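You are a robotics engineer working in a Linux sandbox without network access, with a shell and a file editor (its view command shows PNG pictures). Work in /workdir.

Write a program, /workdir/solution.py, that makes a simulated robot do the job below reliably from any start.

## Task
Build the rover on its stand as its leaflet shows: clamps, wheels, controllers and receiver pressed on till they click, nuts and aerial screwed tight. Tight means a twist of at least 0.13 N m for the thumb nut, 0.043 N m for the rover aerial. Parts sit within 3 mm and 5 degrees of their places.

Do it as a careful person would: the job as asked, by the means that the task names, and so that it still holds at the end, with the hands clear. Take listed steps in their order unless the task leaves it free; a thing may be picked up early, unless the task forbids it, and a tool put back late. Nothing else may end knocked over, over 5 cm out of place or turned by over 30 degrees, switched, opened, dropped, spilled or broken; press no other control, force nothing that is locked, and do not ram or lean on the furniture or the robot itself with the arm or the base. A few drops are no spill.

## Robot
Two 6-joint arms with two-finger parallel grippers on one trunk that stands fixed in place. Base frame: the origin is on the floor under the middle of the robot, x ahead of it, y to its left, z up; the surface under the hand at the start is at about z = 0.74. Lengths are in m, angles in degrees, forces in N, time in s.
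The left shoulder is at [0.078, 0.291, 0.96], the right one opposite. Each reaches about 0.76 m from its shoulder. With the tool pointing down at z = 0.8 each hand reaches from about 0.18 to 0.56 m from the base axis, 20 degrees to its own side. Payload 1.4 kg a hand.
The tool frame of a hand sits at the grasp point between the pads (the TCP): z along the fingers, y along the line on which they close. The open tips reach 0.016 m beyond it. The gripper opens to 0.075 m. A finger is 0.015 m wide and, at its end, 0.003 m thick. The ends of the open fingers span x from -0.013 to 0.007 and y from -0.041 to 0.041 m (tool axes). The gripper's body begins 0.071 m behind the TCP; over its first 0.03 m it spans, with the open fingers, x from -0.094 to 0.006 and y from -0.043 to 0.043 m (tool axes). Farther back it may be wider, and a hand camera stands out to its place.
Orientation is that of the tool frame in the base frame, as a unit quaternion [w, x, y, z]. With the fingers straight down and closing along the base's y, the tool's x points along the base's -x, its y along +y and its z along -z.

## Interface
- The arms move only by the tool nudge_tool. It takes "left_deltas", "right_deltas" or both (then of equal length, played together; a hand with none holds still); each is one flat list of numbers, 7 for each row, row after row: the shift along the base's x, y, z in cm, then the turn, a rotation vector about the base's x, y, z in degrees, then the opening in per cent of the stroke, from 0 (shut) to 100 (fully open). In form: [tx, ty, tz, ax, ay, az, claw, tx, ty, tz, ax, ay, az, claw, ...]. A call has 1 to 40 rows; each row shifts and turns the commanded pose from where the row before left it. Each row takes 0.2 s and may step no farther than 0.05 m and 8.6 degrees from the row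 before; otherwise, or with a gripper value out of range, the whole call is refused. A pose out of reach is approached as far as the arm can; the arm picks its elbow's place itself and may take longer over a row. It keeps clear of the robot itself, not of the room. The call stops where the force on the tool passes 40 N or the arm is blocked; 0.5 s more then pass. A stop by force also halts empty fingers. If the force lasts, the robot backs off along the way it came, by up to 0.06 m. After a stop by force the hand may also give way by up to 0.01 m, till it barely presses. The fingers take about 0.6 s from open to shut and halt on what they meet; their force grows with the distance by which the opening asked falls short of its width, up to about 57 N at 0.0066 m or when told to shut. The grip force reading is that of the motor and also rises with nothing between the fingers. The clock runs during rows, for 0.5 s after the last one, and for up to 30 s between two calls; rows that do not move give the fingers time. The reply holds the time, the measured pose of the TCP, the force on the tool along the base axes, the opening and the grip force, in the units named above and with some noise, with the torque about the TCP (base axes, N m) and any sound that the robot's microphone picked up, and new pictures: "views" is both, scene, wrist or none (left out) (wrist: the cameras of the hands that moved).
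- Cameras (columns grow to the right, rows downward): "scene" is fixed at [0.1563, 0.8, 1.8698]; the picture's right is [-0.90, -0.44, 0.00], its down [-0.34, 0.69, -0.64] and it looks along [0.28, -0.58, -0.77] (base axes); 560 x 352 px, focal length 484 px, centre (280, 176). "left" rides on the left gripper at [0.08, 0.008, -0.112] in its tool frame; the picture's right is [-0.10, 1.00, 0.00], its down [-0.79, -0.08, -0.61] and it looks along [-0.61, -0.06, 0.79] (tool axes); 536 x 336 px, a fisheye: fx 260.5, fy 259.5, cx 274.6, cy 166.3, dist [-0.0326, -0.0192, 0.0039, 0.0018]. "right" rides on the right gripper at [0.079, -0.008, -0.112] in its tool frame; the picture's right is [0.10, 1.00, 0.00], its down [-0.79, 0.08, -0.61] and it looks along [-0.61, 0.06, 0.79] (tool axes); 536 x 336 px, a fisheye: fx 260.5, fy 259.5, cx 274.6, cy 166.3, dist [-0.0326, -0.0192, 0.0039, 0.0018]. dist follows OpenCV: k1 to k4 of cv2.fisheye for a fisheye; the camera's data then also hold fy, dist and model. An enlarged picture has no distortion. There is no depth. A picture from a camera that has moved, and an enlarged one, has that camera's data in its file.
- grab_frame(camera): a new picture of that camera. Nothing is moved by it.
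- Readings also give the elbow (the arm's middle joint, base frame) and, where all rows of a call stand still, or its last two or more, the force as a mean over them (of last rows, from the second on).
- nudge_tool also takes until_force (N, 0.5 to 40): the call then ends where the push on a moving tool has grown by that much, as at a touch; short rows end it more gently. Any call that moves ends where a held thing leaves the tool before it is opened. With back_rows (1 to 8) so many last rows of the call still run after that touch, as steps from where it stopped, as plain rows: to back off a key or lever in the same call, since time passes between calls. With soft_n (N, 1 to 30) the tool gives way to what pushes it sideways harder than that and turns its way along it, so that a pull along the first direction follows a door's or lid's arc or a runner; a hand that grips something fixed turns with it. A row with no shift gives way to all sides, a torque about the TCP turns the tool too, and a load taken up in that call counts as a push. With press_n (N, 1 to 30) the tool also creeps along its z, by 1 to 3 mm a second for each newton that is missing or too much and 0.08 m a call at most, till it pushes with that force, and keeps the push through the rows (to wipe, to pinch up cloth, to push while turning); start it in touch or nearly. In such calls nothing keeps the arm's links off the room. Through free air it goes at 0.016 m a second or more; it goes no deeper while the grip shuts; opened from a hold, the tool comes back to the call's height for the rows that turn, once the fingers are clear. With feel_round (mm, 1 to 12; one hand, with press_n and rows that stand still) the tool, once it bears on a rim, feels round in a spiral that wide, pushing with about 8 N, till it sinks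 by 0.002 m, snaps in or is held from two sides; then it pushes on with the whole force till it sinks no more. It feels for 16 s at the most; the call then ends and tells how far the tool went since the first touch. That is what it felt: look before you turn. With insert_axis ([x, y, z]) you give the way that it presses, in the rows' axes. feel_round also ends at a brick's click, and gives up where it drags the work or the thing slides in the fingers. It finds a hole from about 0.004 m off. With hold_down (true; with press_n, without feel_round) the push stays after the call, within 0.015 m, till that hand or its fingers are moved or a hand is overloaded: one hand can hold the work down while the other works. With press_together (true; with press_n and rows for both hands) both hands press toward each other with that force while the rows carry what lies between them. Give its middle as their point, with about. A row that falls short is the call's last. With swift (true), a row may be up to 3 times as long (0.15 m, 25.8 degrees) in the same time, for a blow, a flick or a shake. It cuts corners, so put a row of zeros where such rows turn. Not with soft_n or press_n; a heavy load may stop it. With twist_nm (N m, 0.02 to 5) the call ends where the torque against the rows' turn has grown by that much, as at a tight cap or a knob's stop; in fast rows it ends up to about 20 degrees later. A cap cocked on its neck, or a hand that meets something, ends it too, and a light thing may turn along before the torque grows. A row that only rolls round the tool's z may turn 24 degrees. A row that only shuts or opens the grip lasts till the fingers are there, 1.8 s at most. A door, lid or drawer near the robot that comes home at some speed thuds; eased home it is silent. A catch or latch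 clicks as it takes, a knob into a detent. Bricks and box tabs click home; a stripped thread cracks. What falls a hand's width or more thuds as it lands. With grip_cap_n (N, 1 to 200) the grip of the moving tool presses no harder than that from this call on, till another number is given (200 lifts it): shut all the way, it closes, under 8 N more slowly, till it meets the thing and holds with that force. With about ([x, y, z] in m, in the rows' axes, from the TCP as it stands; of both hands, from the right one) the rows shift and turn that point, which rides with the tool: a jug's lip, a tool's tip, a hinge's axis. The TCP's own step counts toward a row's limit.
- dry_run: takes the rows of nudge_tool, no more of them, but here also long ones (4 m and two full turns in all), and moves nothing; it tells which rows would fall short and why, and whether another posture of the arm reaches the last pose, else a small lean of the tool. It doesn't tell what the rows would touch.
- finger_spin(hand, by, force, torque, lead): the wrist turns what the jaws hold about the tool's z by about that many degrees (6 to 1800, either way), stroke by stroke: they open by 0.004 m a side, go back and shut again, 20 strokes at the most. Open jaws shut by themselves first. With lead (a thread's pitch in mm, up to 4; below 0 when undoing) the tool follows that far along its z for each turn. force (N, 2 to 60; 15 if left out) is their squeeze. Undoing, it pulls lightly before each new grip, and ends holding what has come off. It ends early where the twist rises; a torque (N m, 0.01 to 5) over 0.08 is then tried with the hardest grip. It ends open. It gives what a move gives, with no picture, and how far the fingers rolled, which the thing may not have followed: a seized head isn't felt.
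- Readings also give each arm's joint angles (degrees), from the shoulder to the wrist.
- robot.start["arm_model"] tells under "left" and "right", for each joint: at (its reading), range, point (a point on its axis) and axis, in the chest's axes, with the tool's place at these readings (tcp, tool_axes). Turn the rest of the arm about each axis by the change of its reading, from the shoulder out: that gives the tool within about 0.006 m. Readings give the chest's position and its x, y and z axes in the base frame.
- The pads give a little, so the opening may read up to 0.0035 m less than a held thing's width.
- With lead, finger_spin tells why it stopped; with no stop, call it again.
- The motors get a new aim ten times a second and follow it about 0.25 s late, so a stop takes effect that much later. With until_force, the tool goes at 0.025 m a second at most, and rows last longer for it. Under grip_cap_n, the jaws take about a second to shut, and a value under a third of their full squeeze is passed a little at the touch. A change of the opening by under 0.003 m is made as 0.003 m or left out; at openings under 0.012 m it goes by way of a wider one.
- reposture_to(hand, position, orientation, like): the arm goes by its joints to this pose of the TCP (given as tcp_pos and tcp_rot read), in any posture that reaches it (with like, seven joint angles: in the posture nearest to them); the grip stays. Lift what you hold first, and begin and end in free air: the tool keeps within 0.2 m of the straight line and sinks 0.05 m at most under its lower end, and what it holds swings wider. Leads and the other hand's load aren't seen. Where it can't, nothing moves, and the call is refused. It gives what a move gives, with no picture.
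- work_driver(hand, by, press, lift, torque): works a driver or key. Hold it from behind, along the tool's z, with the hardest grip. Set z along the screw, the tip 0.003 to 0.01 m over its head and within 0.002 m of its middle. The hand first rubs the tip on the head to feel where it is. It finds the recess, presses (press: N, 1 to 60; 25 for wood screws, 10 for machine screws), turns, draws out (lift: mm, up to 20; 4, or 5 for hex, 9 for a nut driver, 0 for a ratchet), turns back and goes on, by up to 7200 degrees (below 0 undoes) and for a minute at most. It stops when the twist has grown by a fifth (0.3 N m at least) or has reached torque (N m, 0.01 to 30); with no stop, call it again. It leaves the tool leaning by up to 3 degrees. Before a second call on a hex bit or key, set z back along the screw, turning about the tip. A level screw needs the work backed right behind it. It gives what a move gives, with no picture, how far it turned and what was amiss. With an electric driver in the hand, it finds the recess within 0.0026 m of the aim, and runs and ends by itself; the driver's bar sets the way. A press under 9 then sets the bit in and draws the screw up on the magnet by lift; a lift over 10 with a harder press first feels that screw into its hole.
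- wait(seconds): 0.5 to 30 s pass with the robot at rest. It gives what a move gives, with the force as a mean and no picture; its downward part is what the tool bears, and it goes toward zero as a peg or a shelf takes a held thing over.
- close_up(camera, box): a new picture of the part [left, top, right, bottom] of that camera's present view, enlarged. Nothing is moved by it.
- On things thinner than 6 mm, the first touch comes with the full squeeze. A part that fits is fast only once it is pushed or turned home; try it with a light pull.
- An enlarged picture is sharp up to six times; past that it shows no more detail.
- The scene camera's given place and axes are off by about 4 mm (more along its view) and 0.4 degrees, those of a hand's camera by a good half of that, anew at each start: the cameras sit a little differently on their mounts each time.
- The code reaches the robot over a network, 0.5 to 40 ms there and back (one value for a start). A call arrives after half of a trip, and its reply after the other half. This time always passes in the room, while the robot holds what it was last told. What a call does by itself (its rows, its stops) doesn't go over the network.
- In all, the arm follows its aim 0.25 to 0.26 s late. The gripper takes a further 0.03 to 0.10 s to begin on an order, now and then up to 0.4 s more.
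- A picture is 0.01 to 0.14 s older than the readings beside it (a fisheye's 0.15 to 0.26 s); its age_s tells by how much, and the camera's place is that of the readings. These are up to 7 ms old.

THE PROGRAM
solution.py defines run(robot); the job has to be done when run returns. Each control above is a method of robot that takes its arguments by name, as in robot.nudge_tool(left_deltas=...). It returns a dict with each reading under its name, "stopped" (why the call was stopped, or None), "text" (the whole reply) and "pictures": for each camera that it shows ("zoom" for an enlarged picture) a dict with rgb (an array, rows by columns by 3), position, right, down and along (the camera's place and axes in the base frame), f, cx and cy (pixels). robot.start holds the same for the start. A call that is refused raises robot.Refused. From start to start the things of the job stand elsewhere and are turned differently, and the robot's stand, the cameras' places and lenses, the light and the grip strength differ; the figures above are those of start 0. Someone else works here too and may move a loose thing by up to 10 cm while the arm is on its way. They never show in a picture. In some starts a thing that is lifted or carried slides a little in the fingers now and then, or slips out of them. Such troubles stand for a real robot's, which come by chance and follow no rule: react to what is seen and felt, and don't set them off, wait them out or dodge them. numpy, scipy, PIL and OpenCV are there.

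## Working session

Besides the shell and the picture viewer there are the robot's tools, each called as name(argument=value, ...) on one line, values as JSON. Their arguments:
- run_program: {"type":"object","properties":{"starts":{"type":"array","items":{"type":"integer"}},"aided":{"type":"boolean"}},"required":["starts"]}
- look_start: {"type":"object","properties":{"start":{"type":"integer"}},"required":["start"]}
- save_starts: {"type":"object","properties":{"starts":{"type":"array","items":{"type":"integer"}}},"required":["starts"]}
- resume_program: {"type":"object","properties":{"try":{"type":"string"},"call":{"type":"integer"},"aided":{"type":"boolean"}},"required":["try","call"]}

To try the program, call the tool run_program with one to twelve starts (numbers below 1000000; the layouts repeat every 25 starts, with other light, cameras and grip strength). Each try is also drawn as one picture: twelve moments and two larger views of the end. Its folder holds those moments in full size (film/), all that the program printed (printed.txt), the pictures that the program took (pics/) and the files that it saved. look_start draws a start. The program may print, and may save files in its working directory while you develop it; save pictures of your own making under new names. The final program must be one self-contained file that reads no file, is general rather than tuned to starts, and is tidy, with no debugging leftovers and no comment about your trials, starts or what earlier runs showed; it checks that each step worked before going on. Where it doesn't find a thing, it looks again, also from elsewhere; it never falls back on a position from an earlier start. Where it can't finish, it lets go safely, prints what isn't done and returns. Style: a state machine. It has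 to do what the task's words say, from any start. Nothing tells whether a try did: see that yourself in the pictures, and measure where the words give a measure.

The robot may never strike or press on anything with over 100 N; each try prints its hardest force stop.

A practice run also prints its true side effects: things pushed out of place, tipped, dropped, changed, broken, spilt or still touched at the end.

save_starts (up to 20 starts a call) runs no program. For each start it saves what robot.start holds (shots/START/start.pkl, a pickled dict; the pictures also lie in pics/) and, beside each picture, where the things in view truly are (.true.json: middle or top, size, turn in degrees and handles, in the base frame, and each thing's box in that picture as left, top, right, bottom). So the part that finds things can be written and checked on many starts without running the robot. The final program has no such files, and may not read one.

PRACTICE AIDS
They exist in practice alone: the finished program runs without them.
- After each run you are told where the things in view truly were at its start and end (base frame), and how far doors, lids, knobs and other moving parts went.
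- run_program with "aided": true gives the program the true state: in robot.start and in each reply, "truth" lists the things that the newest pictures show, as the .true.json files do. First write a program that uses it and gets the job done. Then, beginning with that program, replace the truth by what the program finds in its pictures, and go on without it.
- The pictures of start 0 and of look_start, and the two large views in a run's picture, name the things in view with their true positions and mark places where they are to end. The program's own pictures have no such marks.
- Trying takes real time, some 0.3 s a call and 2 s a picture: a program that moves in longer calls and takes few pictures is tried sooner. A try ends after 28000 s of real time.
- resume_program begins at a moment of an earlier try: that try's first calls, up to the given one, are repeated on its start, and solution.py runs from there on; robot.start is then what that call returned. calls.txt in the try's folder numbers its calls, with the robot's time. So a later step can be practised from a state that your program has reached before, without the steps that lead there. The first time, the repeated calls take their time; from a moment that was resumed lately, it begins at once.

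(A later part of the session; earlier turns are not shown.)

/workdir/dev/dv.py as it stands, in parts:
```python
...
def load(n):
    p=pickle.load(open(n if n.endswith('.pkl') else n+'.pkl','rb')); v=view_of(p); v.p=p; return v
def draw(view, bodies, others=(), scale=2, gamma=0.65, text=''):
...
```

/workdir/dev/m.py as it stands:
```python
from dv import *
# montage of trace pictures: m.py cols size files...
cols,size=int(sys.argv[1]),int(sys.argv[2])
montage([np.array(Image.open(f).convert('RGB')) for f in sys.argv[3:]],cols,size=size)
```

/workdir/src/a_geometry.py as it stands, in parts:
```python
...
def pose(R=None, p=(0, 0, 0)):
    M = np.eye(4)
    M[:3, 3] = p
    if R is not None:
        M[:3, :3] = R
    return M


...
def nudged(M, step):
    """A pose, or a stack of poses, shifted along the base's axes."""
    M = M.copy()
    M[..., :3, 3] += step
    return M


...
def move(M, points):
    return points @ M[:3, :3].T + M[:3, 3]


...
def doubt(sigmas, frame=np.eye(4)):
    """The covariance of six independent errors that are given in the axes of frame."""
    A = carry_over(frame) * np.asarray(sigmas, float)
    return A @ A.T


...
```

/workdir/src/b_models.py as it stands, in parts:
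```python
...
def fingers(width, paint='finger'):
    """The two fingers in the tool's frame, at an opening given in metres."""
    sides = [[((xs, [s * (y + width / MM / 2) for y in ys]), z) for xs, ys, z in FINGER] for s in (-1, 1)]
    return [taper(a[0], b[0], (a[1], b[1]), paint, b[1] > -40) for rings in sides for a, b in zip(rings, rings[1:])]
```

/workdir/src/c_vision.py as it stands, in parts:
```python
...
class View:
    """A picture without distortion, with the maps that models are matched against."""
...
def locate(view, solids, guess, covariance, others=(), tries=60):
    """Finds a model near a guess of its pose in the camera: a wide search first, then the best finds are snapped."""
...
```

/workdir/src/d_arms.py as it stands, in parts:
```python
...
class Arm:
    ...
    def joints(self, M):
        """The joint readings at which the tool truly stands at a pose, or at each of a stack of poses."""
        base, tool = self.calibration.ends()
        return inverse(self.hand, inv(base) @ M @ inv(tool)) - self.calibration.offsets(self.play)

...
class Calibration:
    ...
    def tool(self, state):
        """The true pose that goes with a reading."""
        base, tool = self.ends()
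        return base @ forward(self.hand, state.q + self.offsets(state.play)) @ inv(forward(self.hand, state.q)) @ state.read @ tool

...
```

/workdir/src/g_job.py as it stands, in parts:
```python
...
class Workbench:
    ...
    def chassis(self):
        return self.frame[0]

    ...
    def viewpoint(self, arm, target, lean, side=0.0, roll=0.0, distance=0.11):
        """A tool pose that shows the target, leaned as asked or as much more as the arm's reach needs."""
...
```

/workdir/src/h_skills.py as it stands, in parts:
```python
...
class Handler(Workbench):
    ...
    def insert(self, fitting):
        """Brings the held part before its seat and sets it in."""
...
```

```bash
cd /workdir; cat src/e_world.py; cat dev/full.py dev/build.py dev/harness.py dev/ed.py; cat solution.py | head -30
```

```text
from d_arms import *  #dev


# ---------------------------------------------------------------- finding things on the table

def kind(count, signs, rests=((np.eye(3), 0),), period=360):
    """How many there are, their signs (a paint, its middle in mm, its area in mm2), the ways they lie, their symmetry."""
    return SimpleNamespace(count=count, signs=signs, rests=[shift(z=z) @ pose(R) for R, z in rests], period=period)


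KINDS = {
    'chassis': kind(1, [('orange', (-90, 0, 4), 100, 1500), ('dark', (0, 0, 5), 9000, 40000)], [(None, STAND / MM)]),
    'rack': kind(2, [('wood', (62, 0, 5), 5000, 26000)]),
    'holder': kind(1, [('wood', (0, 0, 5), 500, 3500)], period=90),
    'deck': kind(1, [('blue', (0, 0, 4), 3500, 16000)]),
    'battery': kind(1, [('blue', (0, 0, 12), 900, 5500)], period=180),
    'clamp': kind(2, [('orange', (0, 0, 3), 250, 2400)], [(rx(90), 7.85)]),
    'motor': kind(4, [('red', (0, 0, -14.6), 50, 600)], [(ry(90), 9.9)]),
    'nut': kind(2, [('red', (0, 0, 7), 120, 900)], period=10),
    'controller': kind(2, [('red', (0, 0, 5), 50, 1500), ('any', (0, 0, 8), 200, 2400)], period=180),
    'receiver': kind(1, [('dark', (0, 0, 7), 200, 2000), ('any', (0, 0, 7), 300, 2400)]),
    'wheel': kind(4, [('yellow', (0, 0, 0), 200, 2500)], [(rx(-90), 27.3)], 180),
    'aerial': kind(1, [('black', (0, 0, 30), 300, 2500)], [(None, 0), (ry(90), 6)]),
}
WORK_AREA = np.array([[0.26, -0.78], [0.84, 0.56]])


def surface(solids, spacing=2.5 * MM):
    """Points along all edges of the solids, and more sparsely over their ends."""
    points = []
    for s in solids:
        ends = list(s.corners[s.edges[:, :2]])
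        for ring in np.split(s.corners, 2):
            lines = [(ring[0], ring[1], ring[3], ring[2])] if len(ring) == 4 else []
            for a, b, c, d in lines:
                n = int(np.linalg.norm(b - a) / (3 * spacing)) + 2
                ends += list(zip(np.linspace(a, b, n)[1:-1], np.linspace(c, d, n)[1:-1]))
        points += [np.linspace(a, b, int(np.linalg.norm(b - a) / spacing) + 2) for a, b in ends]
    points = np.vstack(points)
    return points[np.unique(np.round(points / (0.5 * spacing)), axis=0, return_index=True)[1]]


SURFACES = {name: surface(solids) for name, solids in MODELS.items()}


class Thing:
    """A thing that lies loose (on the table, in one of its rests), or rides on a parent: the chassis or an arm."""

    def __init__(self, name, M, merit=0.0, rest=None):
        self.name, self.local, self.parent, self.merit, self.rest = name, M, None, merit, rest
        self.home, self.spread = None, 8.0

    @property
    def pose(self):
        return self.local if self.parent is None else self.parent.pose @ self.local

    @property
    def solids(self):
        return MODELS[self.name]

    def put(self, M, parent=None):
        self.parent, self.local = parent, M if parent is None else inv(parent.pose) @ M


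def with_contents(name):
    return MODELS[name] + [s.moved(M) for inner, M in CONTENTS.get(name, []) for s in MODELS[inner]]


def stretch(point):
    """How far a point lies from the nearer shoulder, as seen from above."""
    return min(np.linalg.norm(point[:2] - shoulder(hand)[:2]) for hand in SIDE)


def within_reach(point):
    return stretch(point) < 0.8 and (point[:2] > WORK_AREA[0]).all() and (point[:2] < WORK_AREA[1]).all()


def blobs(view, paint, height, areas, others):
    """The places on the table of the patches of a paint that have the right size and belong to nothing known."""
    mask = (view.busy() if paint == 'any' else view.paints()[PAINTS.index(paint)] > 0.5).astype(np.uint8)
    for solids, M in others:
        for s in solids:
            corners = move(M, s.corners)
            if corners[:, 2].min() > 0.01 and s.paint != 'wood':
                cv2.fillConvexPoly(mask, cv2.convexHull(np.round(view.pixel(corners)).astype(np.int32)), 0)
    scale = view.f * MM / np.linalg.norm(view.ground(view.size / 2, height) - view.pose[:3, 3])
    brush = np.ones((int(2 * scale) * 2 + 1,) * 2, np.uint8)
    mask = cv2.morphologyEx(mask, cv2.MORPH_CLOSE, brush)
    if paint in ('any', 'black', 'dark'):
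        mask = cv2.morphologyEx(mask, cv2.MORPH_OPEN, brush)
    _, _, stats, middles = cv2.connectedComponentsWithStats(mask)
    for pixels, uv in zip(stats[1:, 4], middles[1:]):
        point, right, below = view.ground(uv + [(0, 0), (1, 0), (0, 1)], height)
        area = pixels * abs(np.cross(right - point, below - point)[2]) / MM ** 2
        if areas[0] < area < areas[1] and within_reach(point):
            yield point


def likelihood(view, solids, fit, others):
    """How surely a fit shows the thing (0 to 1), going by its edges, its paints and how much of it is in sight."""
    shown = len(patches(view, solids, fit.pose, others)[1]) / max(len(patches(view, solids, fit.pose)[1]), 1)
    paint = max(paint_match(view, solids, fit.pose, others), 0.6 * fit.found ** 2)
    return fit.found * paint * min(1.0, 0.3 + 1.4 * shown)


def recognise(view, name, rest, spot, point, others):
    """The best pose of a kind of thing that lies with its spot at point, and the merit of the fit."""
    sort, solids, back = KINDS[name], with_contents(name), inv(view.pose)
    size = np.linalg.norm(SURFACES[name] - spot, axis=1).max()
    scale = view.f / move(back, point)[2]
    reach = (0.009 + 0.2 * size) * scale
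    view = view.crop(view.pixel(move(back, point)), reach + (size + 0.03) * scale)
    cell, finds = int(np.clip(round(size * scale / 20), 1, 4)), []
    for yaw in np.arange(0, sort.period, 10 if size > 0.05 else 15):
        M = pose(rz(yaw)) @ rest
        M[:3, 3] = point - M[:3, :3] @ spot
        edges, faces = outline(view, solids, back @ M, others, 100), patches(view, solids, back @ M, others, 70)
        if len(edges[0]) >= 12:
            step, score = slide(view, back @ M, edges, faces, cell, reach)
            M[:3, 3] += view.ground(view.pixel(move(back, point)) + step, point[2]) - point
            finds.append((score, M))
    best = (np.eye(4), 0.0)
    for _, M in sorted(finds, key=lambda f: -f[0])[:3]:
        fit = snap(view, solids, back @ M, back @ M, doubt([0.5, 0.5, 8, 6, 6, 0.5], level(M)), others,
                   (3 * cell + 2, 2 * cell + 2, cell + 2, 3, 3, 2, 2))
        best = max(best, (view.pose @ fit.pose, likelihood(view, solids, fit, others)), key=lambda b: b[1])
    return best


def overlap(one, two):
    """Whether two things would stand in each other."""
    if 'rack' in (one.name, two.name):
        return False
    small, large = sorted((one, two), key=lambda t: np.ptp(SURFACES[t.name], axis=0).prod())
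    points, shape = move(inv(large.pose) @ small.pose, SURFACES[small.name]), SURFACES[large.name]
    return np.mean(((points > shape.min(0) - MM) & (points < shape.max(0) + MM)).all(1)) > 0.12


def detect(view, names, known, others):
    """The things of these kinds that a view shows beside the known ones, best first; others may hide them."""
    finds, things = [], []
    for name in names:
        for (paint, spot, *areas), rest in itertools.product(KINDS[name].signs, KINDS[name].rests):
            spot = np.array(spot) * MM
            finds += [Thing(name, *recognise(view, name, rest, spot, point, others), rest)
                      for point in blobs(view, paint, TABLE + move(rest, spot)[2], areas, others)]
    for thing in sorted(finds, key=lambda t: -t.merit):
        wanted = sum(t.name == thing.name for t in known + things) < KINDS[thing.name].count
        if wanted and thing.merit > 0.28 and not any(overlap(thing, t) for t in known + things):
            things.append(thing)
    return things


def overview(robot):
    """The work area as the scene camera sees it, pieced together from enlarged pictures."""
    whole = view_of(robot.start['pictures']['scene'])
    corners = np.array([(x, y, TABLE) for x in WORK_AREA[:, 0] for y in WORK_AREA[:, 1]])
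    corners = move(inv(whole.pose), corners)
    uv = whole.pixel(corners)
    low, high = np.maximum(uv.min(0), 0).astype(int), np.minimum(uv.max(0), whole.size).astype(int)
    zoom = corners[:, 2].mean() / whole.f / (0.9 * MM)
    tile, area = (whole.size / zoom).astype(int), cv2.convexHull(uv.astype(np.float32))
    centre = (whole.centre - low) * zoom
    size = tuple(int(v) for v in (high - low) * zoom)
    rgb = np.zeros(size[::-1] + (3,), np.uint8)
    starts = [np.linspace(a, b - t, int((b - a - t) / (t - 4)) + 2).astype(int) for a, b, t in zip(low, high, tile)]
    for corner in itertools.product(*starts):
        frame = (corner + tile * np.array([(0, 0), (1, 0), (1, 1), (0, 1)])).astype(np.float32)
        if cv2.intersectConvexConvex(area, frame)[0] > 0.05 * np.prod(tile):
            picture = robot.close_up(camera='scene', box=[int(v) for v in (*frame[0], *frame[2])])['pictures']['zoom']
            k = whole.f * zoom / picture['f']
            warp = np.array([[k, 0, centre[0] - k * picture['cx']], [0, k, centre[1] - k * picture['cy']]])
            cv2.warpAffine(np.ascontiguousarray(picture['rgb']), warp, size, rgb, borderMode=cv2.BORDER_TRANSPARENT)
    return View(rgb, whole.f * zoom, centre, whole.pose)
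import sys; sys.path.insert(0,'/workdir/dev')
from harness import *
from i_machine import *
ONLY={}
def run(robot):
    choose,finish=Builder.do_choose,Builder.do_finish
    def do_choose(self):
        for i,s in enumerate(self.seats): s.done|=i not in ONLY.get(start_no()%25,range(18))
        return choose(self)
    def do_finish(self):
        if self.seat and not self.seat.done and self.seat.name!='deck':
            say('SKIPPED',self.seats.index(self.seat),self.seat.name); print('SKIPPED',self.seats.index(self.seat),self.seat.name)
            self.seat.done=True; self.visits=0
            if any(a.load for a in self.arms): finish(self)
            return 'choose'
        return finish(self)
    Builder.do_choose,Builder.do_finish=do_choose,do_finish
    begin(robot,Builder).run()
import glob,re,sys
parts=[]
for f in sorted(glob.glob('/workdir/src/[a-z]_*.py')):
    parts.append(''.join(l for l in open(f) if not l.rstrip().endswith('#dev')).strip('\n'))
open(sys.argv[1],'w').write('\n\n\n'.join(parts)+'\n')
"""Development only: traces, checkpoints."""
import re,sys,os,pickle,time,builtins,json
sys.path.insert(0,'/workdir/src'); sys.path.insert(0,'/workdir/dev')
from dv import *
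class Link:
    def __init__(s,robot,calls=0): s.robot=robot; s.calls=calls; s.start=robot.start; s.Refused=robot.Refused; s.t=robot.start['t']; s.log=[]
    def __getattr__(s,name):
        if name.startswith('__'): raise AttributeError(name)
        def call(**k):
            r=getattr(s.robot,name)(**k); s.calls+=1; s.t=r.get('t',s.t)
            if r.get('stopped'): say('   !',name,'stopped:',r.get('stopped'))
            for line in str(r.get('text','')).split('\n'):
                bare=re.sub(r'[-\d.]+','#',line)[:200]
                if not re.match('t:|left|right|chest|truth|stopped|stops so|# times',bare): say('   TEXT',line[:300])
            if r.get('truth'): H.truth=r['truth']
            return r
        return call
    def __reduce__(s): return (int,(s.calls,))
H=SimpleNamespace(truth=[],lines=set(),link=None,n=0,pictures=True)
def say(*a):
    with open('log.txt','a') as f: print(f'[{H.link.calls} {H.link.t:.0f}s]' if H.link else '',*[np.round(x,2) if isinstance(x,(float,np.ndarray,np.floating)) else x for x in a],file=f)
def trace(tag,view,fit,solids,others,guess,sure=0.0):
    H.n+=1; name=f'{H.link.calls:04d}_{tag}' if H.link else f'x{H.n}_{tag}'
    while os.path.exists(f'tr/{name}.jpg'): name=name[:4]+'x'+name[4:]
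    d=gap_(view.pose@guess,view.pose@fit.pose)
    say('  see',tag,'found',fit.found,'sure',sure,'surprise',round(fit.surprise,1),'moved',d)
    if H.pictures:
        os.makedirs('tr',exist_ok=True)
        Image.fromarray(draw(view,[(solids,fit.pose)],others,scale=1,text=f'{name} {fit.found:.2f}')).save(f'tr/{name}.jpg',quality=88)
        pickle.dump(dict(rgb=view.rgb,f=view.f,centre=view.centre,pose=view.pose,fit=fit.pose,guess=guess,tool=getattr(view,'tool',None),width=getattr(view,'width',None)),open(f'tr/{name}.pkl','wb'))
def gap_(A,B): return np.r_[turn_vector(B[:3,:3]@A[:3,:3].T),(B[:3,3]-A[:3,3])/MM]
def keep(name,x): pickle.dump(x,open(name+'.pkl','wb'))
def checkpoint(job,label):
    os.makedirs('ck',exist_ok=True); pickle.dump(job,open(f'ck/{H.link.calls:04d}_{label}.pkl','wb'))
builtins.say,builtins.trace,builtins.keep,builtins.checkpoint=say,trace,keep,checkpoint
def start_no(): return int(os.getcwd().split('_start')[1].split('_')[0].split('/')[0])
def truth(*names):
    for t in H.truth:
        if any(n in str(t.get('name')) for n in names): say('   TRUTH',{k:v for k,v in t.items() if k not in('size','box','handles','boxes')})
def begin(robot,cls):
    """A fresh job, or the one saved at the moment that this run resumes from."""
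    if robot.start['t']>0:
        best=None
        for f in sorted(glob.glob('/workdir/runs/*/ck/*.pkl'),key=os.path.getmtime):
            if f.split('/')[3].split('_start')[1].split('_')[0]==os.getcwd().split('_start')[1].split('_')[0] and f.split('/')[3][:3]+'/'+f.split('/')[-1][:4] in open('/workdir/dev/resume.txt').read().split(): best=f
        job=pickle.load(open(best,'rb')); H.link=Link(robot,job.robot); job.robot=H.link
        for a in job.arms: a.robot=H.link
        say('resumed',best)
        return job
    H.link=Link(robot); return cls(H.link)
def edit(p,*pairs):
    p='/workdir/src/'+p; s=open(p).read()
    for a,b in pairs:
        if isinstance(a,tuple):
            i=s.index(a[0]); j=s.index(a[1],i) if a[1] else len(s); s=s[:i]+b+s[j:]
        else:
            assert s.count(a)==1,(s.count(a),a); s=s.replace(a,b)
    open(p,'w').write(s)
import sys; sys.path.insert(0,'/workdir/dev')
from harness import *
from i_machine import *
ONLY={**{k:range(10) for k in (1,2,4,7,8,9)},**{k:range(10,18) for k in (0,3,5,6,10,11)}}
def run(robot):
    choose,finish=Builder.do_choose,Builder.do_finish
    def do_choose(self):
        for i,s in enumerate(self.seats): s.done|=i not in ONLY.get(start_no()%25,range(18))
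        return choose(self)
    def do_finish(self):
        if self.seat and not self.seat.done and self.seat.name!='deck':
            say('SKIPPED',self.seats.index(self.seat),self.seat.name); print('SKIPPED',self.seats.index(self.seat),self.seat.name)
            self.seat.done=True; self.visits=0
            if any(a.load for a in self.arms): finish(self)
            return 'choose'
        return finish(self)
    Builder.do_choose,Builder.do_finish=do_choose,do_finish
    begin(robot,Builder).run()
```

```bash
cd /workdir; cat src/c_vision.py | sed -n 1,267p; cat /tmp/s.sh /tmp/l.sh
```

```text
from b_models import *  #dev


# ---------------------------------------------------------------- seeing

HUES = {'red': (0, 14, 0.27, 0.45), 'orange': (23, 7, 0.48, 0.6), 'wood': (32, 10, 0.15, 0.25),
        'brass': (48, 12, 0.18, 0.3), 'yellow': (48, 10, 0.3, 0.5), 'blue': (216, 16, 0.18, 0.3)}
PAINTS = list(HUES) + ['dark', 'black', 'white']
DIRECTIONS = 8


def ramp(x, low, high):
    return np.clip((x - low) / (high - low), 0, 1)


def camera_pose(picture):
    u, _, w = np.linalg.svd(np.array([picture['right'], picture['down'], picture['along']], float).T)
    return pose(u @ w, picture['position'])


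def table_colour(rgb):
    """The colour of the bare table: that of the bright and nearly grey part of a picture."""
    pixels = rgb[::4, ::4].reshape(-1, 3).astype(float) + 1
    greyish = pixels[pixels.min(1) > 0.62 * pixels.max(1)]
    pixels = greyish if len(greyish) > 50 else pixels
    level = pixels.sum(1)
    return np.median(pixels[level >= 0.7 * np.percentile(level, 85)], axis=0)


class View:
    """A picture without distortion, with the maps that models are matched against."""

    def __init__(self, rgb, f, centre, place, grey=None):
        self.rgb, self.f, self.centre, self.pose = np.asarray(rgb), f, np.array(centre, float), place
        self.size = np.array(self.rgb.shape[1::-1])
        self.smooth = cv2.GaussianBlur(self.rgb.astype(np.float32), (0, 0), 0.8)
        self.tone = np.sqrt(self.smooth + 4)
        self.grey = table_colour(self.rgb) if grey is None else grey
        self.layers = {}

    def pixel(self, points):
        return self.f * points[..., :2] / np.maximum(points[..., 2:], 1e-3) + self.centre

    def ray(self, uv):
        xy = (np.asarray(uv, float) - self.centre) / self.f
        return np.concatenate([xy, np.ones_like(xy[..., :1])], -1)

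    def inside(self, uv, margin=4):
        return (uv > margin).all(-1) & (uv < self.size - 1 - margin).all(-1)

    def crop(self, uv, half):
        low = np.maximum(uv - half, 0).astype(int)
        u, v = (slice(a, int(b + half) + 1) for a, b in zip(low, uv))
        return View(self.rgb[v, u], self.f, self.centre - low, self.pose, self.grey)

    def ground(self, uv, height):
        """Where the rays of pixels meet a level plane."""
        rays = self.ray(uv) @ self.pose[:3, :3].T
        return self.pose[:3, 3] + rays * (height - self.pose[2, 3]) / np.minimum(rays[..., 2:], -1e-3)

    def paints(self):
        """For each paint, how much each pixel looks like it (0 to 1)."""
        if 'paints' not in self.layers:
            hue, sat, val = cv2.split(cv2.cvtColor(self.smooth / self.grey.astype(np.float32), cv2.COLOR_RGB2HSV))
            maps = [ramp(np.abs(wrap(hue - h)), 1.6 * w, 0.8 * w) * ramp(sat, pale, full) * ramp(val, 0.1, 0.2)
                    for h, w, pale, full in HUES.values()]
            plain = ramp(sat, 0.55, 0.35)
            maps += [ramp(val, 0.8, 0.6) * plain, ramp(val, 0.7, 0.45) * plain, ramp(val, 0.8, 1) * ramp(sat, 0.3, 0.15)]
            self.layers['paints'] = np.array(maps, np.float32)
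        return self.layers['paints']

    def busy(self):
        """Where the picture is not the bare table."""
        if 'busy' not in self.layers:
            small = cv2.resize(self.rgb, None, fx=0.125, fy=0.125, interpolation=cv2.INTER_AREA)
            ground = cv2.resize(cv2.medianBlur(small, 41), tuple(self.size)).astype(np.float32) + 5
            ratio = (self.smooth + 5) / ground
            self.layers['busy'] = (ratio.max(2) > 1.2) | (ratio.min(2) < 0.66) | (np.ptp(ratio, axis=2) > 0.17)
        return self.layers['busy']

    def maps(self, cell):
        """Edge strength by direction, then the paints, all shrunk to cells of that many pixels."""
        if cell not in self.layers:
            def shrink(image):
                return cv2.resize(image, None, fx=1 / cell, fy=1 / cell, interpolation=cv2.INTER_AREA)
            tone = cv2.GaussianBlur(self.tone, (0, 0), 0.25 * cell + 0.3)
            gx, gy = cv2.Sobel(tone, -1, 1, 0) / 4, cv2.Sobel(tone, -1, 0, 1) / 4
            xx, xy, yy = (gx * gx).sum(2), (gx * gy).sum(2), (gy * gy).sum(2)
            angles = np.arange(DIRECTIONS) * np.pi / DIRECTIONS
            power = [xx * np.cos(a) ** 2 + yy * np.sin(a) ** 2 + xy * np.sin(2 * a) for a in angles]
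            edges = [(2 * p - xx - yy) / (xx + yy + 0.2) for p in power]
            edges = [cv2.GaussianBlur(shrink(np.maximum(e, -0.3).astype(np.float32)), (0, 0), 0.7) for e in edges]
            self.layers[cell] = np.array(edges + [shrink(p) for p in self.paints()])
        return self.layers[cell]


def view_of(picture):
    return View(picture['rgb'], picture['f'], (picture['cx'], picture['cy']), camera_pose(picture))


def cast(bodies, rays):
    """Depth, normal and paint where camera rays (z = 1) first meet bodies: (solids, pose in the camera)."""
    depth, normal, paint = np.full(len(rays), 9.0), np.zeros((len(rays), 3)), np.full(len(rays), '', 'U8')
    unit = rays / np.linalg.norm(rays, axis=1)[:, None]
    for solids, M in bodies:
        eye, local = inv(M)[:3, 3], rays @ M[:3, :3]
        for s in solids:
            c = move(M, s.centre)
            near = np.nonzero(c @ c - (unit @ c) ** 2 < s.radius ** 2)[0]
            if len(near):
                slope = local[near] @ s.normals.T
                t = (s.offsets - s.normals @ eye) / np.where(np.abs(slope) < 1e-12, 1e-12, slope)
                enter = np.where(slope < 0, t, -np.inf)
                face, first = enter.argmax(1), enter.max(1)
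                hit = (first < np.where(slope >= 0, t, np.inf).min(1)) & (first > 0) & (first < depth[near] - 1e-6)
                k = near[hit]
                depth[k], normal[k], paint[k] = first[hit], s.normals[face[hit]] @ M[:3, :3].T, s.paint
    return depth, normal, paint


def across(view, M, points, tangents):
    """The pixels of edge points and the unit normals of their edges in the picture."""
    uv = view.pixel(move(M, points))
    along = view.pixel(move(M, points + 1e-4 * tangents)) - uv
    return uv, along[:, ::-1] * (1, -1) / (np.linalg.norm(along, axis=1)[:, None] + 1e-12)


def outline(view, solids, M, others=(), count=500):
    """Points on the model's visible edges and the edges' directions, in the model's frame."""
    eye = inv(M)[:3, 3]
    ends = []
    for s in solids:
        if s.seen:
            front = s.normals @ eye > s.offsets
            one, two = front[s.edges[:, 2]], front[s.edges[:, 3]]
            ends.append(s.corners[s.edges[(one != two) | (one & s.sharp), :2]])
    A, B = np.vstack(ends).transpose(1, 0, 2)
    length = np.clip(np.linalg.norm(view.pixel(move(M, B)) - view.pixel(move(M, A)), axis=1), 1e-6, 1000)
    total = np.cumsum(length)
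    marks = np.arange(0.5, total[-1], max(3.0, total[-1] / (12 * count)))
    e = np.searchsorted(total, marks)
    points = B[e] + ((total[e] - marks) / length[e])[:, None] * (A - B)[e]
    tangents = (B - A)[e] / np.linalg.norm((B - A)[e], axis=1)[:, None]
    uv, normal = across(view, M, points, tangents)
    z = move(M, points)[:, 2]
    keep = np.nonzero(view.inside(uv) & (z > 0.02))[0]
    keep = keep[np.linspace(0, len(keep) - 1, min(len(keep), 3 * count)).astype(int)]
    points, tangents, uv, normal, z = points[keep], tangents[keep], uv[keep], normal[keep], z[keep]
    hits = cast([(solids, M), *others], view.ray(np.vstack([uv, uv - normal, uv + normal])))
    depth, facing, paint = (a.reshape((3, len(points)) + a.shape[1:]) for a in hits)
    differ = ((np.abs(depth[1] - depth[2]) > 12 * z / view.f) | ((facing[1] * facing[2]).sum(1) < 0.85)
              | (paint[1] != paint[2]))
    keep = (depth[0] > z - 0.2 * MM) & differ & (paint[1:] != 'finger').all(0)
    return points[keep], tangents[keep]


def patches(view, solids, M, others=(), count=150):
    """Points spread over the model's visible painted faces (in its frame), and the number of their paint."""
    uv = view.pixel(move(M, np.vstack([s.corners for s in solids])))
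    low, high = np.clip(uv.min(0), 0, view.size), np.clip(uv.max(0), 0, view.size)
    step = max(np.sqrt(np.prod(high - low) / (2.5 * count)), 1.0)
    grid = np.stack(np.meshgrid(*[np.arange(a, b + 1, step) for a, b in zip(low, high)]), -1).reshape(-1, 2)
    rays = view.ray(grid)
    depth, _, paint = cast([(solids, M)], rays)
    keep = np.isin(paint, PAINTS) & (depth < cast(others, rays)[0])
    return move(inv(M), rays[keep] * depth[keep, None]), np.array([PAINTS.index(p) for p in paint[keep]], int)


def paint_match(view, solids, M, others=()):
    """How well the picture has the model's paints where the model is (0 to 1); small patches count extra."""
    points, paint = patches(view, solids, M, others, 400)
    if len(points) < 5:
        return 0.0
    u, v = np.clip(np.round(view.pixel(move(M, points))), 0, view.size - 1).astype(int).T
    return float(np.average(view.paints()[paint, v, u], weights=np.bincount(paint)[paint] ** -0.6))


def find_edges(view, uv, normal, reach):
    """The offset along each normal to the likeliest edge within reach (pixels), and that edge's strength."""
    steps = np.arange(-np.ceil(reach) - 2, np.ceil(reach) + 2.5)
    along = normal[:, ::-1] * (1, -1)
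    grid = (uv[:, None, None] + normal[:, None, None] * steps[:, None, None]
            + along[:, None, None] * np.arange(-3, 3.1, 1.5)[:, None])
    profile = cv2.remap(view.tone, grid.reshape(len(uv), -1, 2).astype(np.float32), None, cv2.INTER_LINEAR,
                        borderMode=cv2.BORDER_REPLICATE).reshape(grid.shape[:3] + (3,)).mean(2)
    g = np.linalg.norm(profile[:, 2:] - profile[:, :-2], axis=2)
    peak = (g[:, 1:-1] >= g[:, :-2]) & (g[:, 1:-1] >= g[:, 2:])
    k = (peak * np.minimum(g[:, 1:-1], 1.5) * np.exp(-(steps[2:-2] / reach) ** 2)).argmax(1)
    i = np.arange(len(uv))
    a, b, c = g[i, k], g[i, k + 1], g[i, k + 2]
    return steps[k + 2] + np.clip(0.5 * (a - c) / np.minimum(a - 2 * b + c, -1e-6), -1, 1), b * peak[i, k]


class Fit:
    """A model's pose in the camera, what the edges tell about it, and the share of them that was found."""

    def __init__(self, M, information=None, found=0.0, surprise=0.0):
        self.pose, self.information, self.found, self.surprise = M, information, found, surprise

    def merit(self):
        return self.found - 0.004 * self.surprise


def snap(view, solids, M, guess, covariance, others=(), reaches=(6, 5, 4, 3, 3, 2, 2)):
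    """Pulls a model from the pose M onto the picture's edges, held by the guess and its covariance."""
    prior = np.linalg.inv(covariance)
    for i, reach in enumerate(reaches):
        if i in (0, len(reaches) - 3):
            points, tangents = outline(view, solids, M, others)
            if len(points) < 12:
                return Fit(M)
        uv, normal = across(view, M, points, tangents)
        offset, strength = find_edges(view, uv, normal, reach)
        p = move(M, points)
        slope = np.c_[normal, -(normal * p[:, :2]).sum(1) / p[:, 2]] @ M[:3, :3] * (view.f / p[:, 2:])
        J = np.c_[np.cross(points, slope) * np.pi / 180, slope * MM]
        noise = np.hypot(0.4, 0.12 * MM * view.f / p[:, 2]) * np.sqrt(max(1.0, len(p) / 80))
        weight = np.minimum(strength / 0.6, 1) ** 2 / (1 + (2.5 * offset / reach) ** 2) ** 2 / noise ** 2
        information = J.T @ (J * weight[:, None])
        away = six_numbers(inv(guess) @ M)
        M = M @ small_pose(np.linalg.solve(information + prior, J.T @ (weight * offset) - prior @ away))
    close = np.abs(offset) < np.maximum(1.0, 0.25 * MM * view.f / p[:, 2])
    return Fit(M, information, float(np.mean(close & (strength > 0.25))), float(away @ prior @ away))


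def slide(view, M, edges, faces, cell, reach):
    """The best shift (pixels) within reach of a model's edges and paints over the picture, and its score."""
    maps = view.maps(cell)
    uv, normal = across(view, M, *edges)
    direction = np.round(np.arctan2(normal[:, 1], normal[:, 0]) / np.pi * DIRECTIONS).astype(int) % DIRECTIONS
    layer = np.r_[direction, DIRECTIONS + faces[1]]
    weight = np.r_[np.full(len(uv), 1 / max(len(uv), 1)), np.full(len(faces[1]), 0.4 / max(len(faces[1]), 1))]
    u, v = np.round((np.vstack([uv, view.pixel(move(M, faces[0]))]) + 0.5) / cell - 0.5).astype(int).T
    steps = np.arange(-int(reach / cell) - 1, int(reach / cell) + 2)
    rows = np.clip(v[:, None] + steps, 0, maps.shape[1] - 1)
    columns = np.clip(u[:, None] + steps, 0, maps.shape[2] - 1)
    score = np.tensordot(weight, maps[layer[:, None, None], rows[:, :, None], columns[:, None, :]], 1)
    score -= 0.04 * (steps[:, None] ** 2 + steps ** 2) / steps[-1] ** 2
    j, i = np.unravel_index(score.argmax(), score.shape)
    return np.array([steps[i], steps[j]]) * cell, score[j, i]


def locate(view, solids, guess, covariance, others=(), tries=60):
    """Finds a model near a guess of its pose in the camera: a wide search first, then the best finds are snapped."""
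    edges = outline(view, solids, guess, others, 150)
    if len(edges[0]) < 12:
        return Fit(guess)
    faces = patches(view, solids, guess, others, 80)
    middle = edges[0].mean(0)
    draws = np.random.default_rng(0).multivariate_normal(np.zeros(6), covariance, tries, method='eigh')
    poses = [guess] + [guess @ small_pose(x) for x in draws]
    home = view.pixel(move(guess, middle))
    reach = 2.6 * np.std([view.pixel(move(M, middle)) - home for M in poses], axis=0).max() + 4
    cell = int(np.clip(reach / 14, 2, 6))

    def centred(M, target):
        p = move(M, middle)
        return pose(None, view.ray(target) * p[2] - p) @ M

    finds = []
    for M in poses:
        step, score = slide(view, centred(M, home), edges, faces, cell, reach)
        finds.append((score, centred(M, home + step)))
    finds.sort(key=lambda f: -f[0])
    reaches = (3 * cell + 2, 2 * cell + 2, 2 * cell, 5, 4, 3, 3, 2, 2)
    best = max((snap(view, solids, M, guess, covariance, others, reaches) for _, M in finds[:5]), key=Fit.merit)
    return max([best, snap(view, solids, best.pose, guess, covariance, others)], key=Fit.merit)
#!/bin/bash
# s.sh run start seat [pattern]
awk -v s="$3" '/STATE/{p=($5==s)} p' /workdir/runs/$1_start$2/log.txt | grep -E "${4:-.}" | sed 's/  */ /g' | cut -c1-${W:-150}
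# l.sh run start from to : list traces
ls /workdir/runs/$1_start$2/tr/*.jpg | awk -F/ -v a=$3 -v b=$4 '{n=substr($NF,1,4)+0; if(n>=a&&n<=b) print}' | grep "${5:-.}"
```

```bash
cd /workdir; sed -n 1,70p runs/025_start35/log.txt | cut -c1-220; ls shots | head -30; python - <<'E'
import json,glob
f=sorted(glob.glob('/workdir/shots/*/pics/*scene*.true.json'))
print(len(f))
d=json.load(open(f[0]))
print([ (t['name']) for t in (d if isinstance(d,list) else d['things'])])
E
```

```text
[0 0s] STATE survey None None
[6 6s]    found chassis [551.74 -77.78 773.13] 0.63
[6 6s]    found rack [ 418.67 -410.88  740.43] 0.6
[6 6s]    found rack [506.76 206.29 740.66] 0.55
[6 6s]    found battery [768.58 185.75 739.84] 0.79
[6 6s]    found deck [ 554.8  -541.36  740.07] 0.75
[6 6s]    found holder [572.75 321.35 740.08] 0.47
[6 6s]    found clamp [313.35 202.08 747.64] 0.81
[6 6s]    found receiver [483.33  97.97 740.27] 0.74
[6 6s]    found nut [458.54 334.26 740.18] 0.71
[6 6s]    found motor [348.48  -9.21 749.92] 0.65
[6 6s]    found nut [ 584.18 -302.87  739.93] 0.64
[6 6s]    found motor [ 514.43 -239.21  749.82] 0.64
[6 6s]    found motor [609.32  99.63 749.9 ] 0.61
[6 6s]    found controller [ 387.07 -138.98  740.09] 0.58
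[6 6s]    found clamp [ 680.7  -158.17  747.83] 0.53
[6 6s]    found controller [ 447.63 -182.16  740.03] 0.47
[6 6s] STATE calibrate None None
[9 32s]   see fingers found 0.55 sure 0.0 surprise 4.4 moved [-0.25  0.19  0.01 -3.66  0.73  2.25]
[11 34s]   see chassis found 0.72 sure 0.0 surprise 0.9 moved [ -2.13  -4.03  -1.8    2.77 -14.62  15.72]
[13 40s]   see chassis found 0.81 sure 0.0 surprise 1.4 moved [ 0.01 -0.02 -0.11 -1.8  -0.51  0.44]
[15 44s]   see chassis found 0.69 sure 0.0 surprise 2.8 moved [0.16 0.07 0.22 0.14 1.8  1.45]
[17 48s]   see chassis found 0.67 sure 0.0 surprise 3.2 moved [-0.    0.02 -0.15 -0.66 -1.59 -2.42]
[19 52s]   see chassis found 0.73 sure 0.0 surprise 1.2 moved [ 0.06  0.03  0.01  0.42  0.02 -0.56]
[21 55s]   see chassis found 0.74 sure 0.0 surprise 1.6 moved [ 0.04 -0.04 -0.15  0.17 -0.6   0.55]
[23 59s]   see chassis found 0.78 sure 0.0 surprise 0.4 moved [ 0.    0.07  0.01 -0.4   0.43 -0.18]
[25 64s]   see chassis found 0.72 sure 0.0 surprise 0.3 moved [-0.03 -0.03  0.01  0.26 -0.23  0.11]
[29 74s]   see fingers found 0.56 sure 0.0 surprise 1.8 moved [-0.02  0.05  0.02 -4.15 -0.7   0.8 ]
[31 76s]   see chassis found 0.57 sure 0.0 surprise 1.5 moved [ -0.27   3.45  -2.59 -10.92  -6.77 -16.25]
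[33 82s]   see chassis found 0.75 sure 0.0 surprise 20.2 moved [ 0.97  3.58  0.41 -1.54  3.   -1.38]
[35 87s]   see chassis found 0.72 sure 0.0 surprise 31.8 moved [ 1.54  1.7  -0.07  0.71  3.11  5.99]
[37 92s]   see chassis found 0.69 sure 0.0 surprise 12.3 moved [-0.72  0.72  0.02 -0.77 -0.08  2.33]
[39 96s]   see chassis found 0.78 sure 0.0 surprise 3.2 moved [ 0.03  0.24 -0.03  0.   -0.87  0.26]
[41 99s]   see chassis found 0.75 sure 0.0 surprise 5.9 moved [ 0.17  0.29 -0.08 -1.59 -0.47 -0.07]
[43 104s]   see chassis found 0.79 sure 0.0 surprise 1.3 moved [-0.04  0.19  0.06 -0.4  -0.12  0.  ]
[45 108s]   see chassis found 0.19 sure 0.0 surprise 3.3 moved [-0.08 -0.15 -0.07 -1.54 -3.79 -3.75]
[46 115s]    ! nudge_tool stopped: stopped in row 22 (right hand): the arm was blocked; the commanded pose is now the measured one
[46 115s] TROUBLE the right arm stopped in row 22 (right hand): the arm was blocked; the commanded pose is now the measured one
[46 115s] STATE recover None None
[46 115s] STATE plan None None
[46 115s] STATE tidy None None
[46 115s] STATE drag None None
[49 120s]   see clamp found 0.96 sure 0.88 surprise 17.6 moved [ 0.05 -1.44  0.4   4.39  2.24 -1.5 ]
[49 120s]   see clamp found 0.74 sure 0.65 surprise 15.9 moved [ 0.92 -3.71  0.98  0.99  0.04 -1.07]
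[49 120s] STATE plan None None
[49 120s] STATE tidy None None
[49 120s] STATE drag None None
[51 127s]   see clamp found 0.8 sure 0.73 surprise 6.6 moved [ 0.15 -0.34 -0.37 -0.52 -1.5  -1.94]
[55 135s]    dragged 0.0 [ 0.26 -1.06 -0.05  2.08  1.34  1.97] [-62.72 -64.93   0.19]
[57 138s] STATE search None None
[59 142s]   see round found 0.0 sure 0.0 surprise 0.0 moved [0. 0. 0. 0. 0. 0.]
[59 142s]    found motor [ 603.53 -199.31  750.17] 0.66
[59 142s]    found clamp [ 626.5  -203.99  747.2 ] 0.65
[59 142s] STATE plan None None
[59 142s] STATE tidy None None
[59 142s] STATE drag None None
[63 156s]   see battery found 0.77 sure 0.65 surprise 13.1 moved [-0.09 -1.45 -0.43  5.09  0.17  0.25]
[63 156s] STATE plan None None
[63 156s] STATE tidy None None
[63 156s] STATE drag None None
[65 163s]   see battery found 0.91 sure 0.69 surprise 12.3 moved [ 0.27 -0.11  0.7  -6.58  1.    1.25]
[72 174s]    dragged 0.0 [ 0.07 -1.19 -0.34  3.53 -2.47  3.24] [-85.58  80.77   2.07]
[74 177s] STATE search None None
[76 182s]   see round found 0.0 sure 0.0 surprise 0.0 moved [0. 0. 0. 0. 0. 0.]
[76 182s]    found battery [687.52 264.86 739.6 ] 0.79
[76 182s] STATE plan None None
[76 182s] STATE tidy None None
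[76 182s] STATE choose None None
[76 182s] STATE plan 10 battery
[76 182s]    ROUTE left 69.8 staged 2.53 [687.52 264.86 739.6 ]
0
1
10
11
2
3
4
5
6
7
8
9
12
['gear motor', 'gear motor', 'gear motor', 'gear motor', 'rover battery', 'rover deck', 'rover wheel', 'rover wheel', 'rover wheel', 'rover wheel', 'motor clamp', 'thumb nut', 'motor clamp', 'thumb nut', 'motor controller', 'motor controller']
```

```bash
cd /workdir; ls runs/025_start35 runs/025_start35/pics | head -40; sed -n 40,50p runs/025_start35/calls.txt | cut -c1-600; cat runs/025_start35/printed.txt | head -20
```

```text
runs/025_start35:
calls.txt
ck
film
film.png
log.txt
overview.pkl
pics
printed.txt
solution.py
tr

runs/025_start35/pics:
000_left.json
000_left.png
000_right.json
000_right.png
000_scene.json
000_scene.png
004_zoom.json
004_zoom.png
005_zoom.json
005_zoom.png
006_zoom.json
006_zoom.png
007_zoom.json
007_zoom.png
011_zoom.json
011_zoom.png
013_zoom.json
013_zoom.png
016_zoom.json
016_zoom.png
018_zoom.json
018_zoom.png
021_zoom.json
021_zoom.png
023_zoom.json
023_zoom.png
026_zoom.json
40 99.4 s nudge_tool
41 99.4 s close_up
42 103.5 s nudge_tool
43 103.5 s close_up
44 108.2 s nudge_tool
45 108.2 s close_up
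46 114.8 s nudge_tool
47 116.4 s reposture_to
48 120.1 s nudge_tool
49 120.1 s close_up
50 127.3 s nudge_tool
Setback: the right arm stopped in row 22 (right hand): the arm was blocked; the commanded pose is now the measured one
Setback: the right arm stopped in row 2 (right hand): the arm was blocked; the commanded pose is now the measured one
Setback: the aerial sits badly in the fingers
Setback: the aerial is out of reach
Setback: the aerial is out of reach
Setback: the aerial is out of reach
Setback: the aerial is out of reach
Setback: the aerial is out of reach
Setback: the aerial is out of reach
Setback: the aerial is out of reach
Setback: the aerial is out of reach
Setback: the aerial is out of reach
SKIPPED 17 aerial
The rover is built.
```

```bash
cd /workdir; cat > /tmp/t35.py <<'E'
import sys; sys.path.insert(0,'/workdir/dev')
from harness import *
from i_machine import *
import glob,json
print(sorted(glob.glob('/workdir/runs/025_start35/ck/*'))[:8])
job=pickle.load(open(sorted(glob.glob('/workdir/runs/025_start35/ck/0046_recover*'))[0],'rb'))
for a in job.arms:
    print(a.hand,'x',np.round(a.calibration.x,1), 'q',a.q)
a=job.arms[1]
for s in a.calibration.sights: print(np.round(s.q,1), np.round(s.read[:3,3]/MM), np.round(a.calibration.tool(s)[:3,3]/MM))
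print('now',a.q,a.pose[:3,3]/MM)
target = move(job.chassis.pose, np.array([0, 0, 0.01]))
for st in STANCES:
    M=job.viewpoint(a,target,*st)
    print(st, None if M is None else (np.round(a.joints(M)), np.round(M[:3,3]/MM)))
E
python /tmp/t35.py; ls runs/025_start35/pics | sed -n 40,70p | tr '\n' ' '
```

```text
['/workdir/runs/025_start35/ck/0000_survey.pkl', '/workdir/runs/025_start35/ck/0006_calibrate.pkl', '/workdir/runs/025_start35/ck/0046_drag.pkl', '/workdir/runs/025_start35/ck/0046_plan.pkl', '/workdir/runs/025_start35/ck/0046_recover.pkl', '/workdir/runs/025_start35/ck/0046_tidy.pkl', '/workdir/runs/025_start35/ck/0049_drag.pkl', '/workdir/runs/025_start35/ck/0049_plan.pkl']
left x [-0.5  0.4 -0.5  4.3 -0.6  1.8  0.6 -0.2  0.  15.  -3.4 -2.2  0.  -0.1 -0.   0.8  0.2 -1.4] q [  1.1 -49.9 109.5  85.4  90.5   0.5]
right x [  0.3   0.3   0.2  -6.7   1.6  -2.9  -0.4  -0.3   0.  -26.3  -0.6   5.9   0.   -0.1  -0.    0.3   0.4  -2.2] q [ 20.2   1.2 121.7  45.2  87.3   1. ]
[24.8 38.9 75.5 40.8 90.2  0.2] [509. -93. 883.] [508. -88. 895.]
[18.6 36.2 85.6 36.8 87.9 67.3] [ 507. -100.  867.] [503. -96. 879.]
[ 2.7 53.7 63.1 49.9 43.3  7.5] [ 532. -152.  870.] [ 527. -155.  871.]
[ 21.6  23.9 126.2 -19.6  85.3   2.3] [ 477. -118.  830.] [ 469. -118.  852.]
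[ 22.1   8.4 109.8  27.7  86.8   1.4] [ 428. -140.  934.] [ 425. -137.  951.]
[ 43.4  51.8  65.2  48.  132.1  -5.1] [488. -53. 866.] [478. -42. 875.]
[ 28.1  39.2  79.   43.   89.7 -63.2] [ 510. -103.  867.] [507. -94. 881.]
now [ 20.2   1.2 121.7  45.2  87.3   1. ] [ 311.29 -194.72  904.68]
(25, 0, 0) (array([23., 45., 66., 50., 87.,  2.]), array([509., -97., 882.]))
(25, 0, 70) (array([17., 40., 78., 43., 85., 67.]), array([509., -97., 882.]))
(35, 35, 30) (array([ 3., 55., 59., 53., 43.,  8.]), array([ 531., -157.,  875.]))
(55, 0, 0) (array([ 22.,  24., 125., -17.,  87.,   2.]), array([ 470., -115.,  856.]))
(40, 0, 0, 0.22) (array([ 22.,   8., 110.,  28.,  87.,   2.]), array([ 423., -136.,  951.]))
(35, -35, -30) (array([ 43.,  52.,  64.,  49., 132.,  -5.]), array([479., -42., 875.]))
(25, 0, -70) (array([ 28.,  39.,  79.,  43.,  90., -63.]), array([509., -97., 882.]))
(10, 0, 0) (array([23., 54., 48., 64., 88.,  2.]), array([517., -93., 886.]))
044_zoom.png 046_zoom.json 046_zoom.png 049_zoom.json 049_zoom.png 051_zoom.json 051_zoom.png 054_zoom.json 054_zoom.png 056_zoom.json 056_zoom.png 061_zoom.json 061_zoom.png 064_zoom.json 064_zoom.png 073_zoom.json 073_zoom.png 078_zoom.json 078_zoom.png 081_zoom.json 081_zoom.png 093_zoom.json 093_zoom.png 096_zoom.json 096_zoom.png 099_zoom.json 099_zoom.png 1075_zoom.json 1075_zoom.png 1077_zoom.json 1077_zoom.png 
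```

```bash
cd /workdir; for n in 044 046 049; do python -c "
import json;d=json.load(open('runs/025_start35/pics/${n}_zoom.json'));print({k:(v if not isinstance(v,list) else [round(x,3) for x in v]) for k,v in d.items()})"; done; python dev/m.py 3 500 runs/025_start35/tr/0043_chassis.jpg runs/025_start35/tr/0045_chassis.jpg runs/025_start35/pics/046_zoom.png
```

```text
{'position': [0.44, -0.237, 0.929], 'right': [-0.169, 0.676, 0.717], 'down': [0.699, -0.431, 0.571], 'along': [0.695, 0.598, -0.399], 'f': 415.0, 'cx': 317.5, 'cy': 379.1, 'age_s': 0.191}
{'position': [0.355, -0.181, 0.842], 'right': [-0.46, 0.888, 0.012], 'down': [0.044, 0.01, 0.999], 'along': [0.887, 0.46, -0.044], 'f': 406.8, 'cx': 262.7, 'cy': 367.7, 'age_s': 0.174}
{'position': [0.313, -0.199, 0.983], 'right': [-0.459, 0.888, 0.006], 'down': [0.278, 0.137, 0.951], 'along': [0.844, 0.439, -0.309], 'f': 593.2, 'cx': 261.5, 'cy': 489.2, 'age_s': 0.172}
```

View /tmp/a.png

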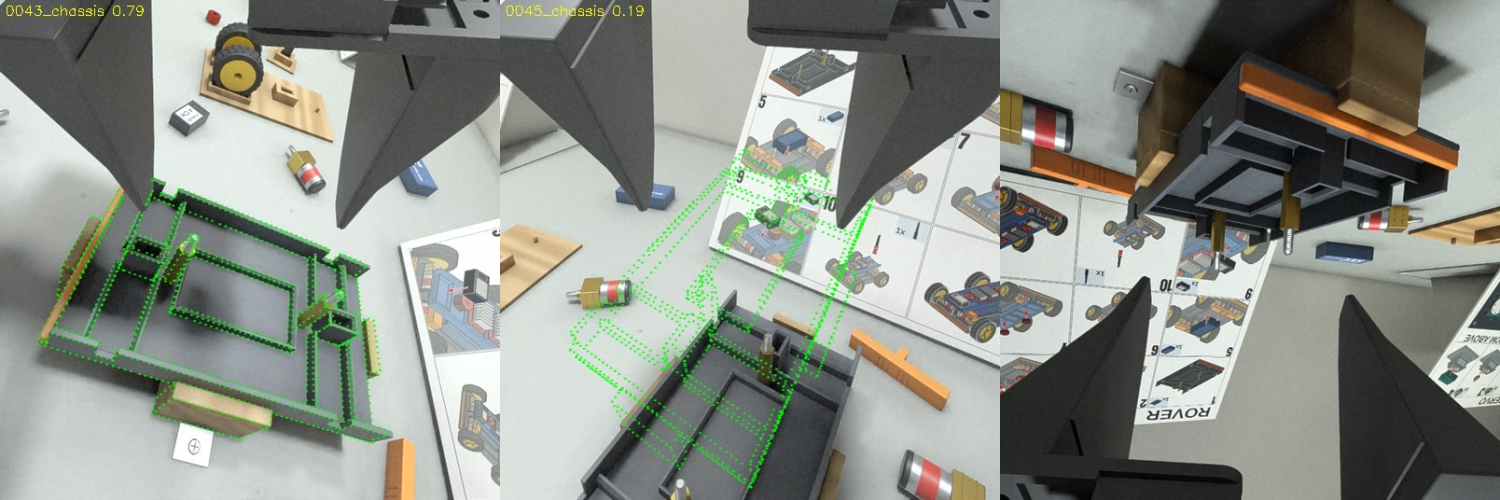

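```bash
cd /workdir; python - <<'E'
import json,glob,pickle,numpy as np
np.set_printoptions(precision=3,suppress=True)
fs=sorted(glob.glob('runs/025_start35/pics/*_zoom.json'),key=lambda f:int(f.split('/')[-1].split('_')[0]))
for f in fs[12:26]:
    d=json.load(open(f)); print(f[-14:],np.array(d['position']),np.array(d['along']),np.array(d['right']),d['f'],d['age_s'])
for n in ('0043','0045'):
    t=pickle.load(open(f'runs/025_start35/tr/{n}_chassis.pkl','rb')); print(n,t['pose'][:3,3],t['pose'][:3,2],t['f'])
E
```

```text
/031_zoom.json [0.408 0.032 0.936] [ 0.704 -0.638 -0.312] [0.687 0.723 0.073] 396.3 0.198
/036_zoom.json [ 0.404 -0.149  0.951] [ 0.783  0.42  -0.458] [-0.491  0.87  -0.042] 861.6 0.187
/038_zoom.json [ 0.404 -0.149  0.951] [ 0.781  0.422 -0.46 ] [-0.494  0.868 -0.042] 398.5 0.201
/041_zoom.json [ 0.413 -0.062  0.96 ] [ 0.7   -0.3   -0.648] [0.619 0.708 0.341] 398.6 0.17
/044_zoom.json [ 0.44  -0.237  0.929] [ 0.695  0.598 -0.399] [-0.169  0.676  0.717] 415.0 0.191
/046_zoom.json [ 0.355 -0.181  0.842] [ 0.887  0.46  -0.044] [-0.46   0.888  0.012] 406.8 0.174
/049_zoom.json [ 0.313 -0.199  0.983] [ 0.844  0.439 -0.309] [-0.459  0.888  0.006] 593.2 0.172
/051_zoom.json [ 0.372 -0.075  0.935] [ 0.853  0.194 -0.484] [-0.507  0.525 -0.683] 418.8 0.201
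/054_zoom.json [ 0.49  -0.199  0.964] [ 0.136  0.726 -0.674] [-0.95  -0.098 -0.298] 394.6 0.192
/056_zoom.json [ 0.433 -0.146  0.973] [ 0.612  0.337 -0.716] [-0.449  0.893  0.037] 394.6 0.178
/061_zoom.json [ 0.499 -0.205  0.898] [ 0.882  0.249 -0.399] [-0.267  0.964  0.011] 481.5 0.179
/064_zoom.json [ 0.592 -0.121  0.843] [ 0.824 -0.18  -0.537] [0.566 0.32  0.76 ] 543.2 0.17
/073_zoom.json [ 0.441 -0.254  0.98 ] [ 0.814  0.168 -0.556] [-0.184  0.983  0.028] 375.3 0.176
/078_zoom.json [0.567 0.225 0.887] [ 0.96  -0.235 -0.15 ] [0.25  0.965 0.086] 486.4 0.212
0043 [ 0.482 -0.188  0.973] [ 0.182  0.738 -0.65 ] 394.6
0045 [ 0.428 -0.144  0.965] [ 0.675  0.374 -0.637] 394.6
```

```bash
cd /workdir; cat > /tmp/t35b.py <<'E'
import sys; sys.path.insert(0,'/workdir/dev')
from harness import *
from i_machine import *
t=pickle.load(open('runs/025_start35/tr/0045_chassis.pkl','rb'))
view=View(t['rgb'],t['f'],t['centre'],t['pose'])
job=pickle.load(open(sorted(glob.glob('/workdir/runs/025_start35/ck/0046_recover*'))[0],'rb'))
a=job.arms[1]
ch=job.chassis.pose
best=None
for dp in range(-30,31,4):
  for dx in (-30,0,30):
    cam=view.pose@pose(rx(dp))
    cam=nudged(cam,np.array([dx*MM,0,0]))
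    guess=inv(cam)@ch
    fit=locate(view,MODELS['chassis'],guess,doubt([2,2,2,10,10,10]),[(fingers(0.075),t['tool'])],20)
    if best is None or fit.found>best.found: best=fit; print(dp,dx,fit.found)
cam=ch@inv(best.pose)
print('true cam',cam[:3,3],cam[:3,2],'gap',gap(view.pose,cam))
tool=cam@t['tool']
print('joints true',a.joints(tool),'assumed',a.joints(view.pose@t['tool']))
print('chassis gap',gap(ch,view.pose@best.pose))
Image.fromarray(draw(view,[(MODELS['chassis'],best.pose)],(),scale=1)).save('/tmp/a.png')
E
python /tmp/t35b.py
```

```text
-30 -30 0.44003690036900367
-22 -30 0.503683241252302
-22 0 0.7807339449541284
true cam [ 0.44 -0.13  1.01] [ 0.8   0.42 -0.43] gap [  5.45 -13.01  -0.11  15.93   9.47  46.29]
joints true [22.8  65.34 13.61 80.65 87.72  2.11] assumed [22.6  70.82 17.57 85.32 87.48  1.74]
chassis gap [ -5.45  13.01   0.11 -72.96 -33.17 -68.74]
```

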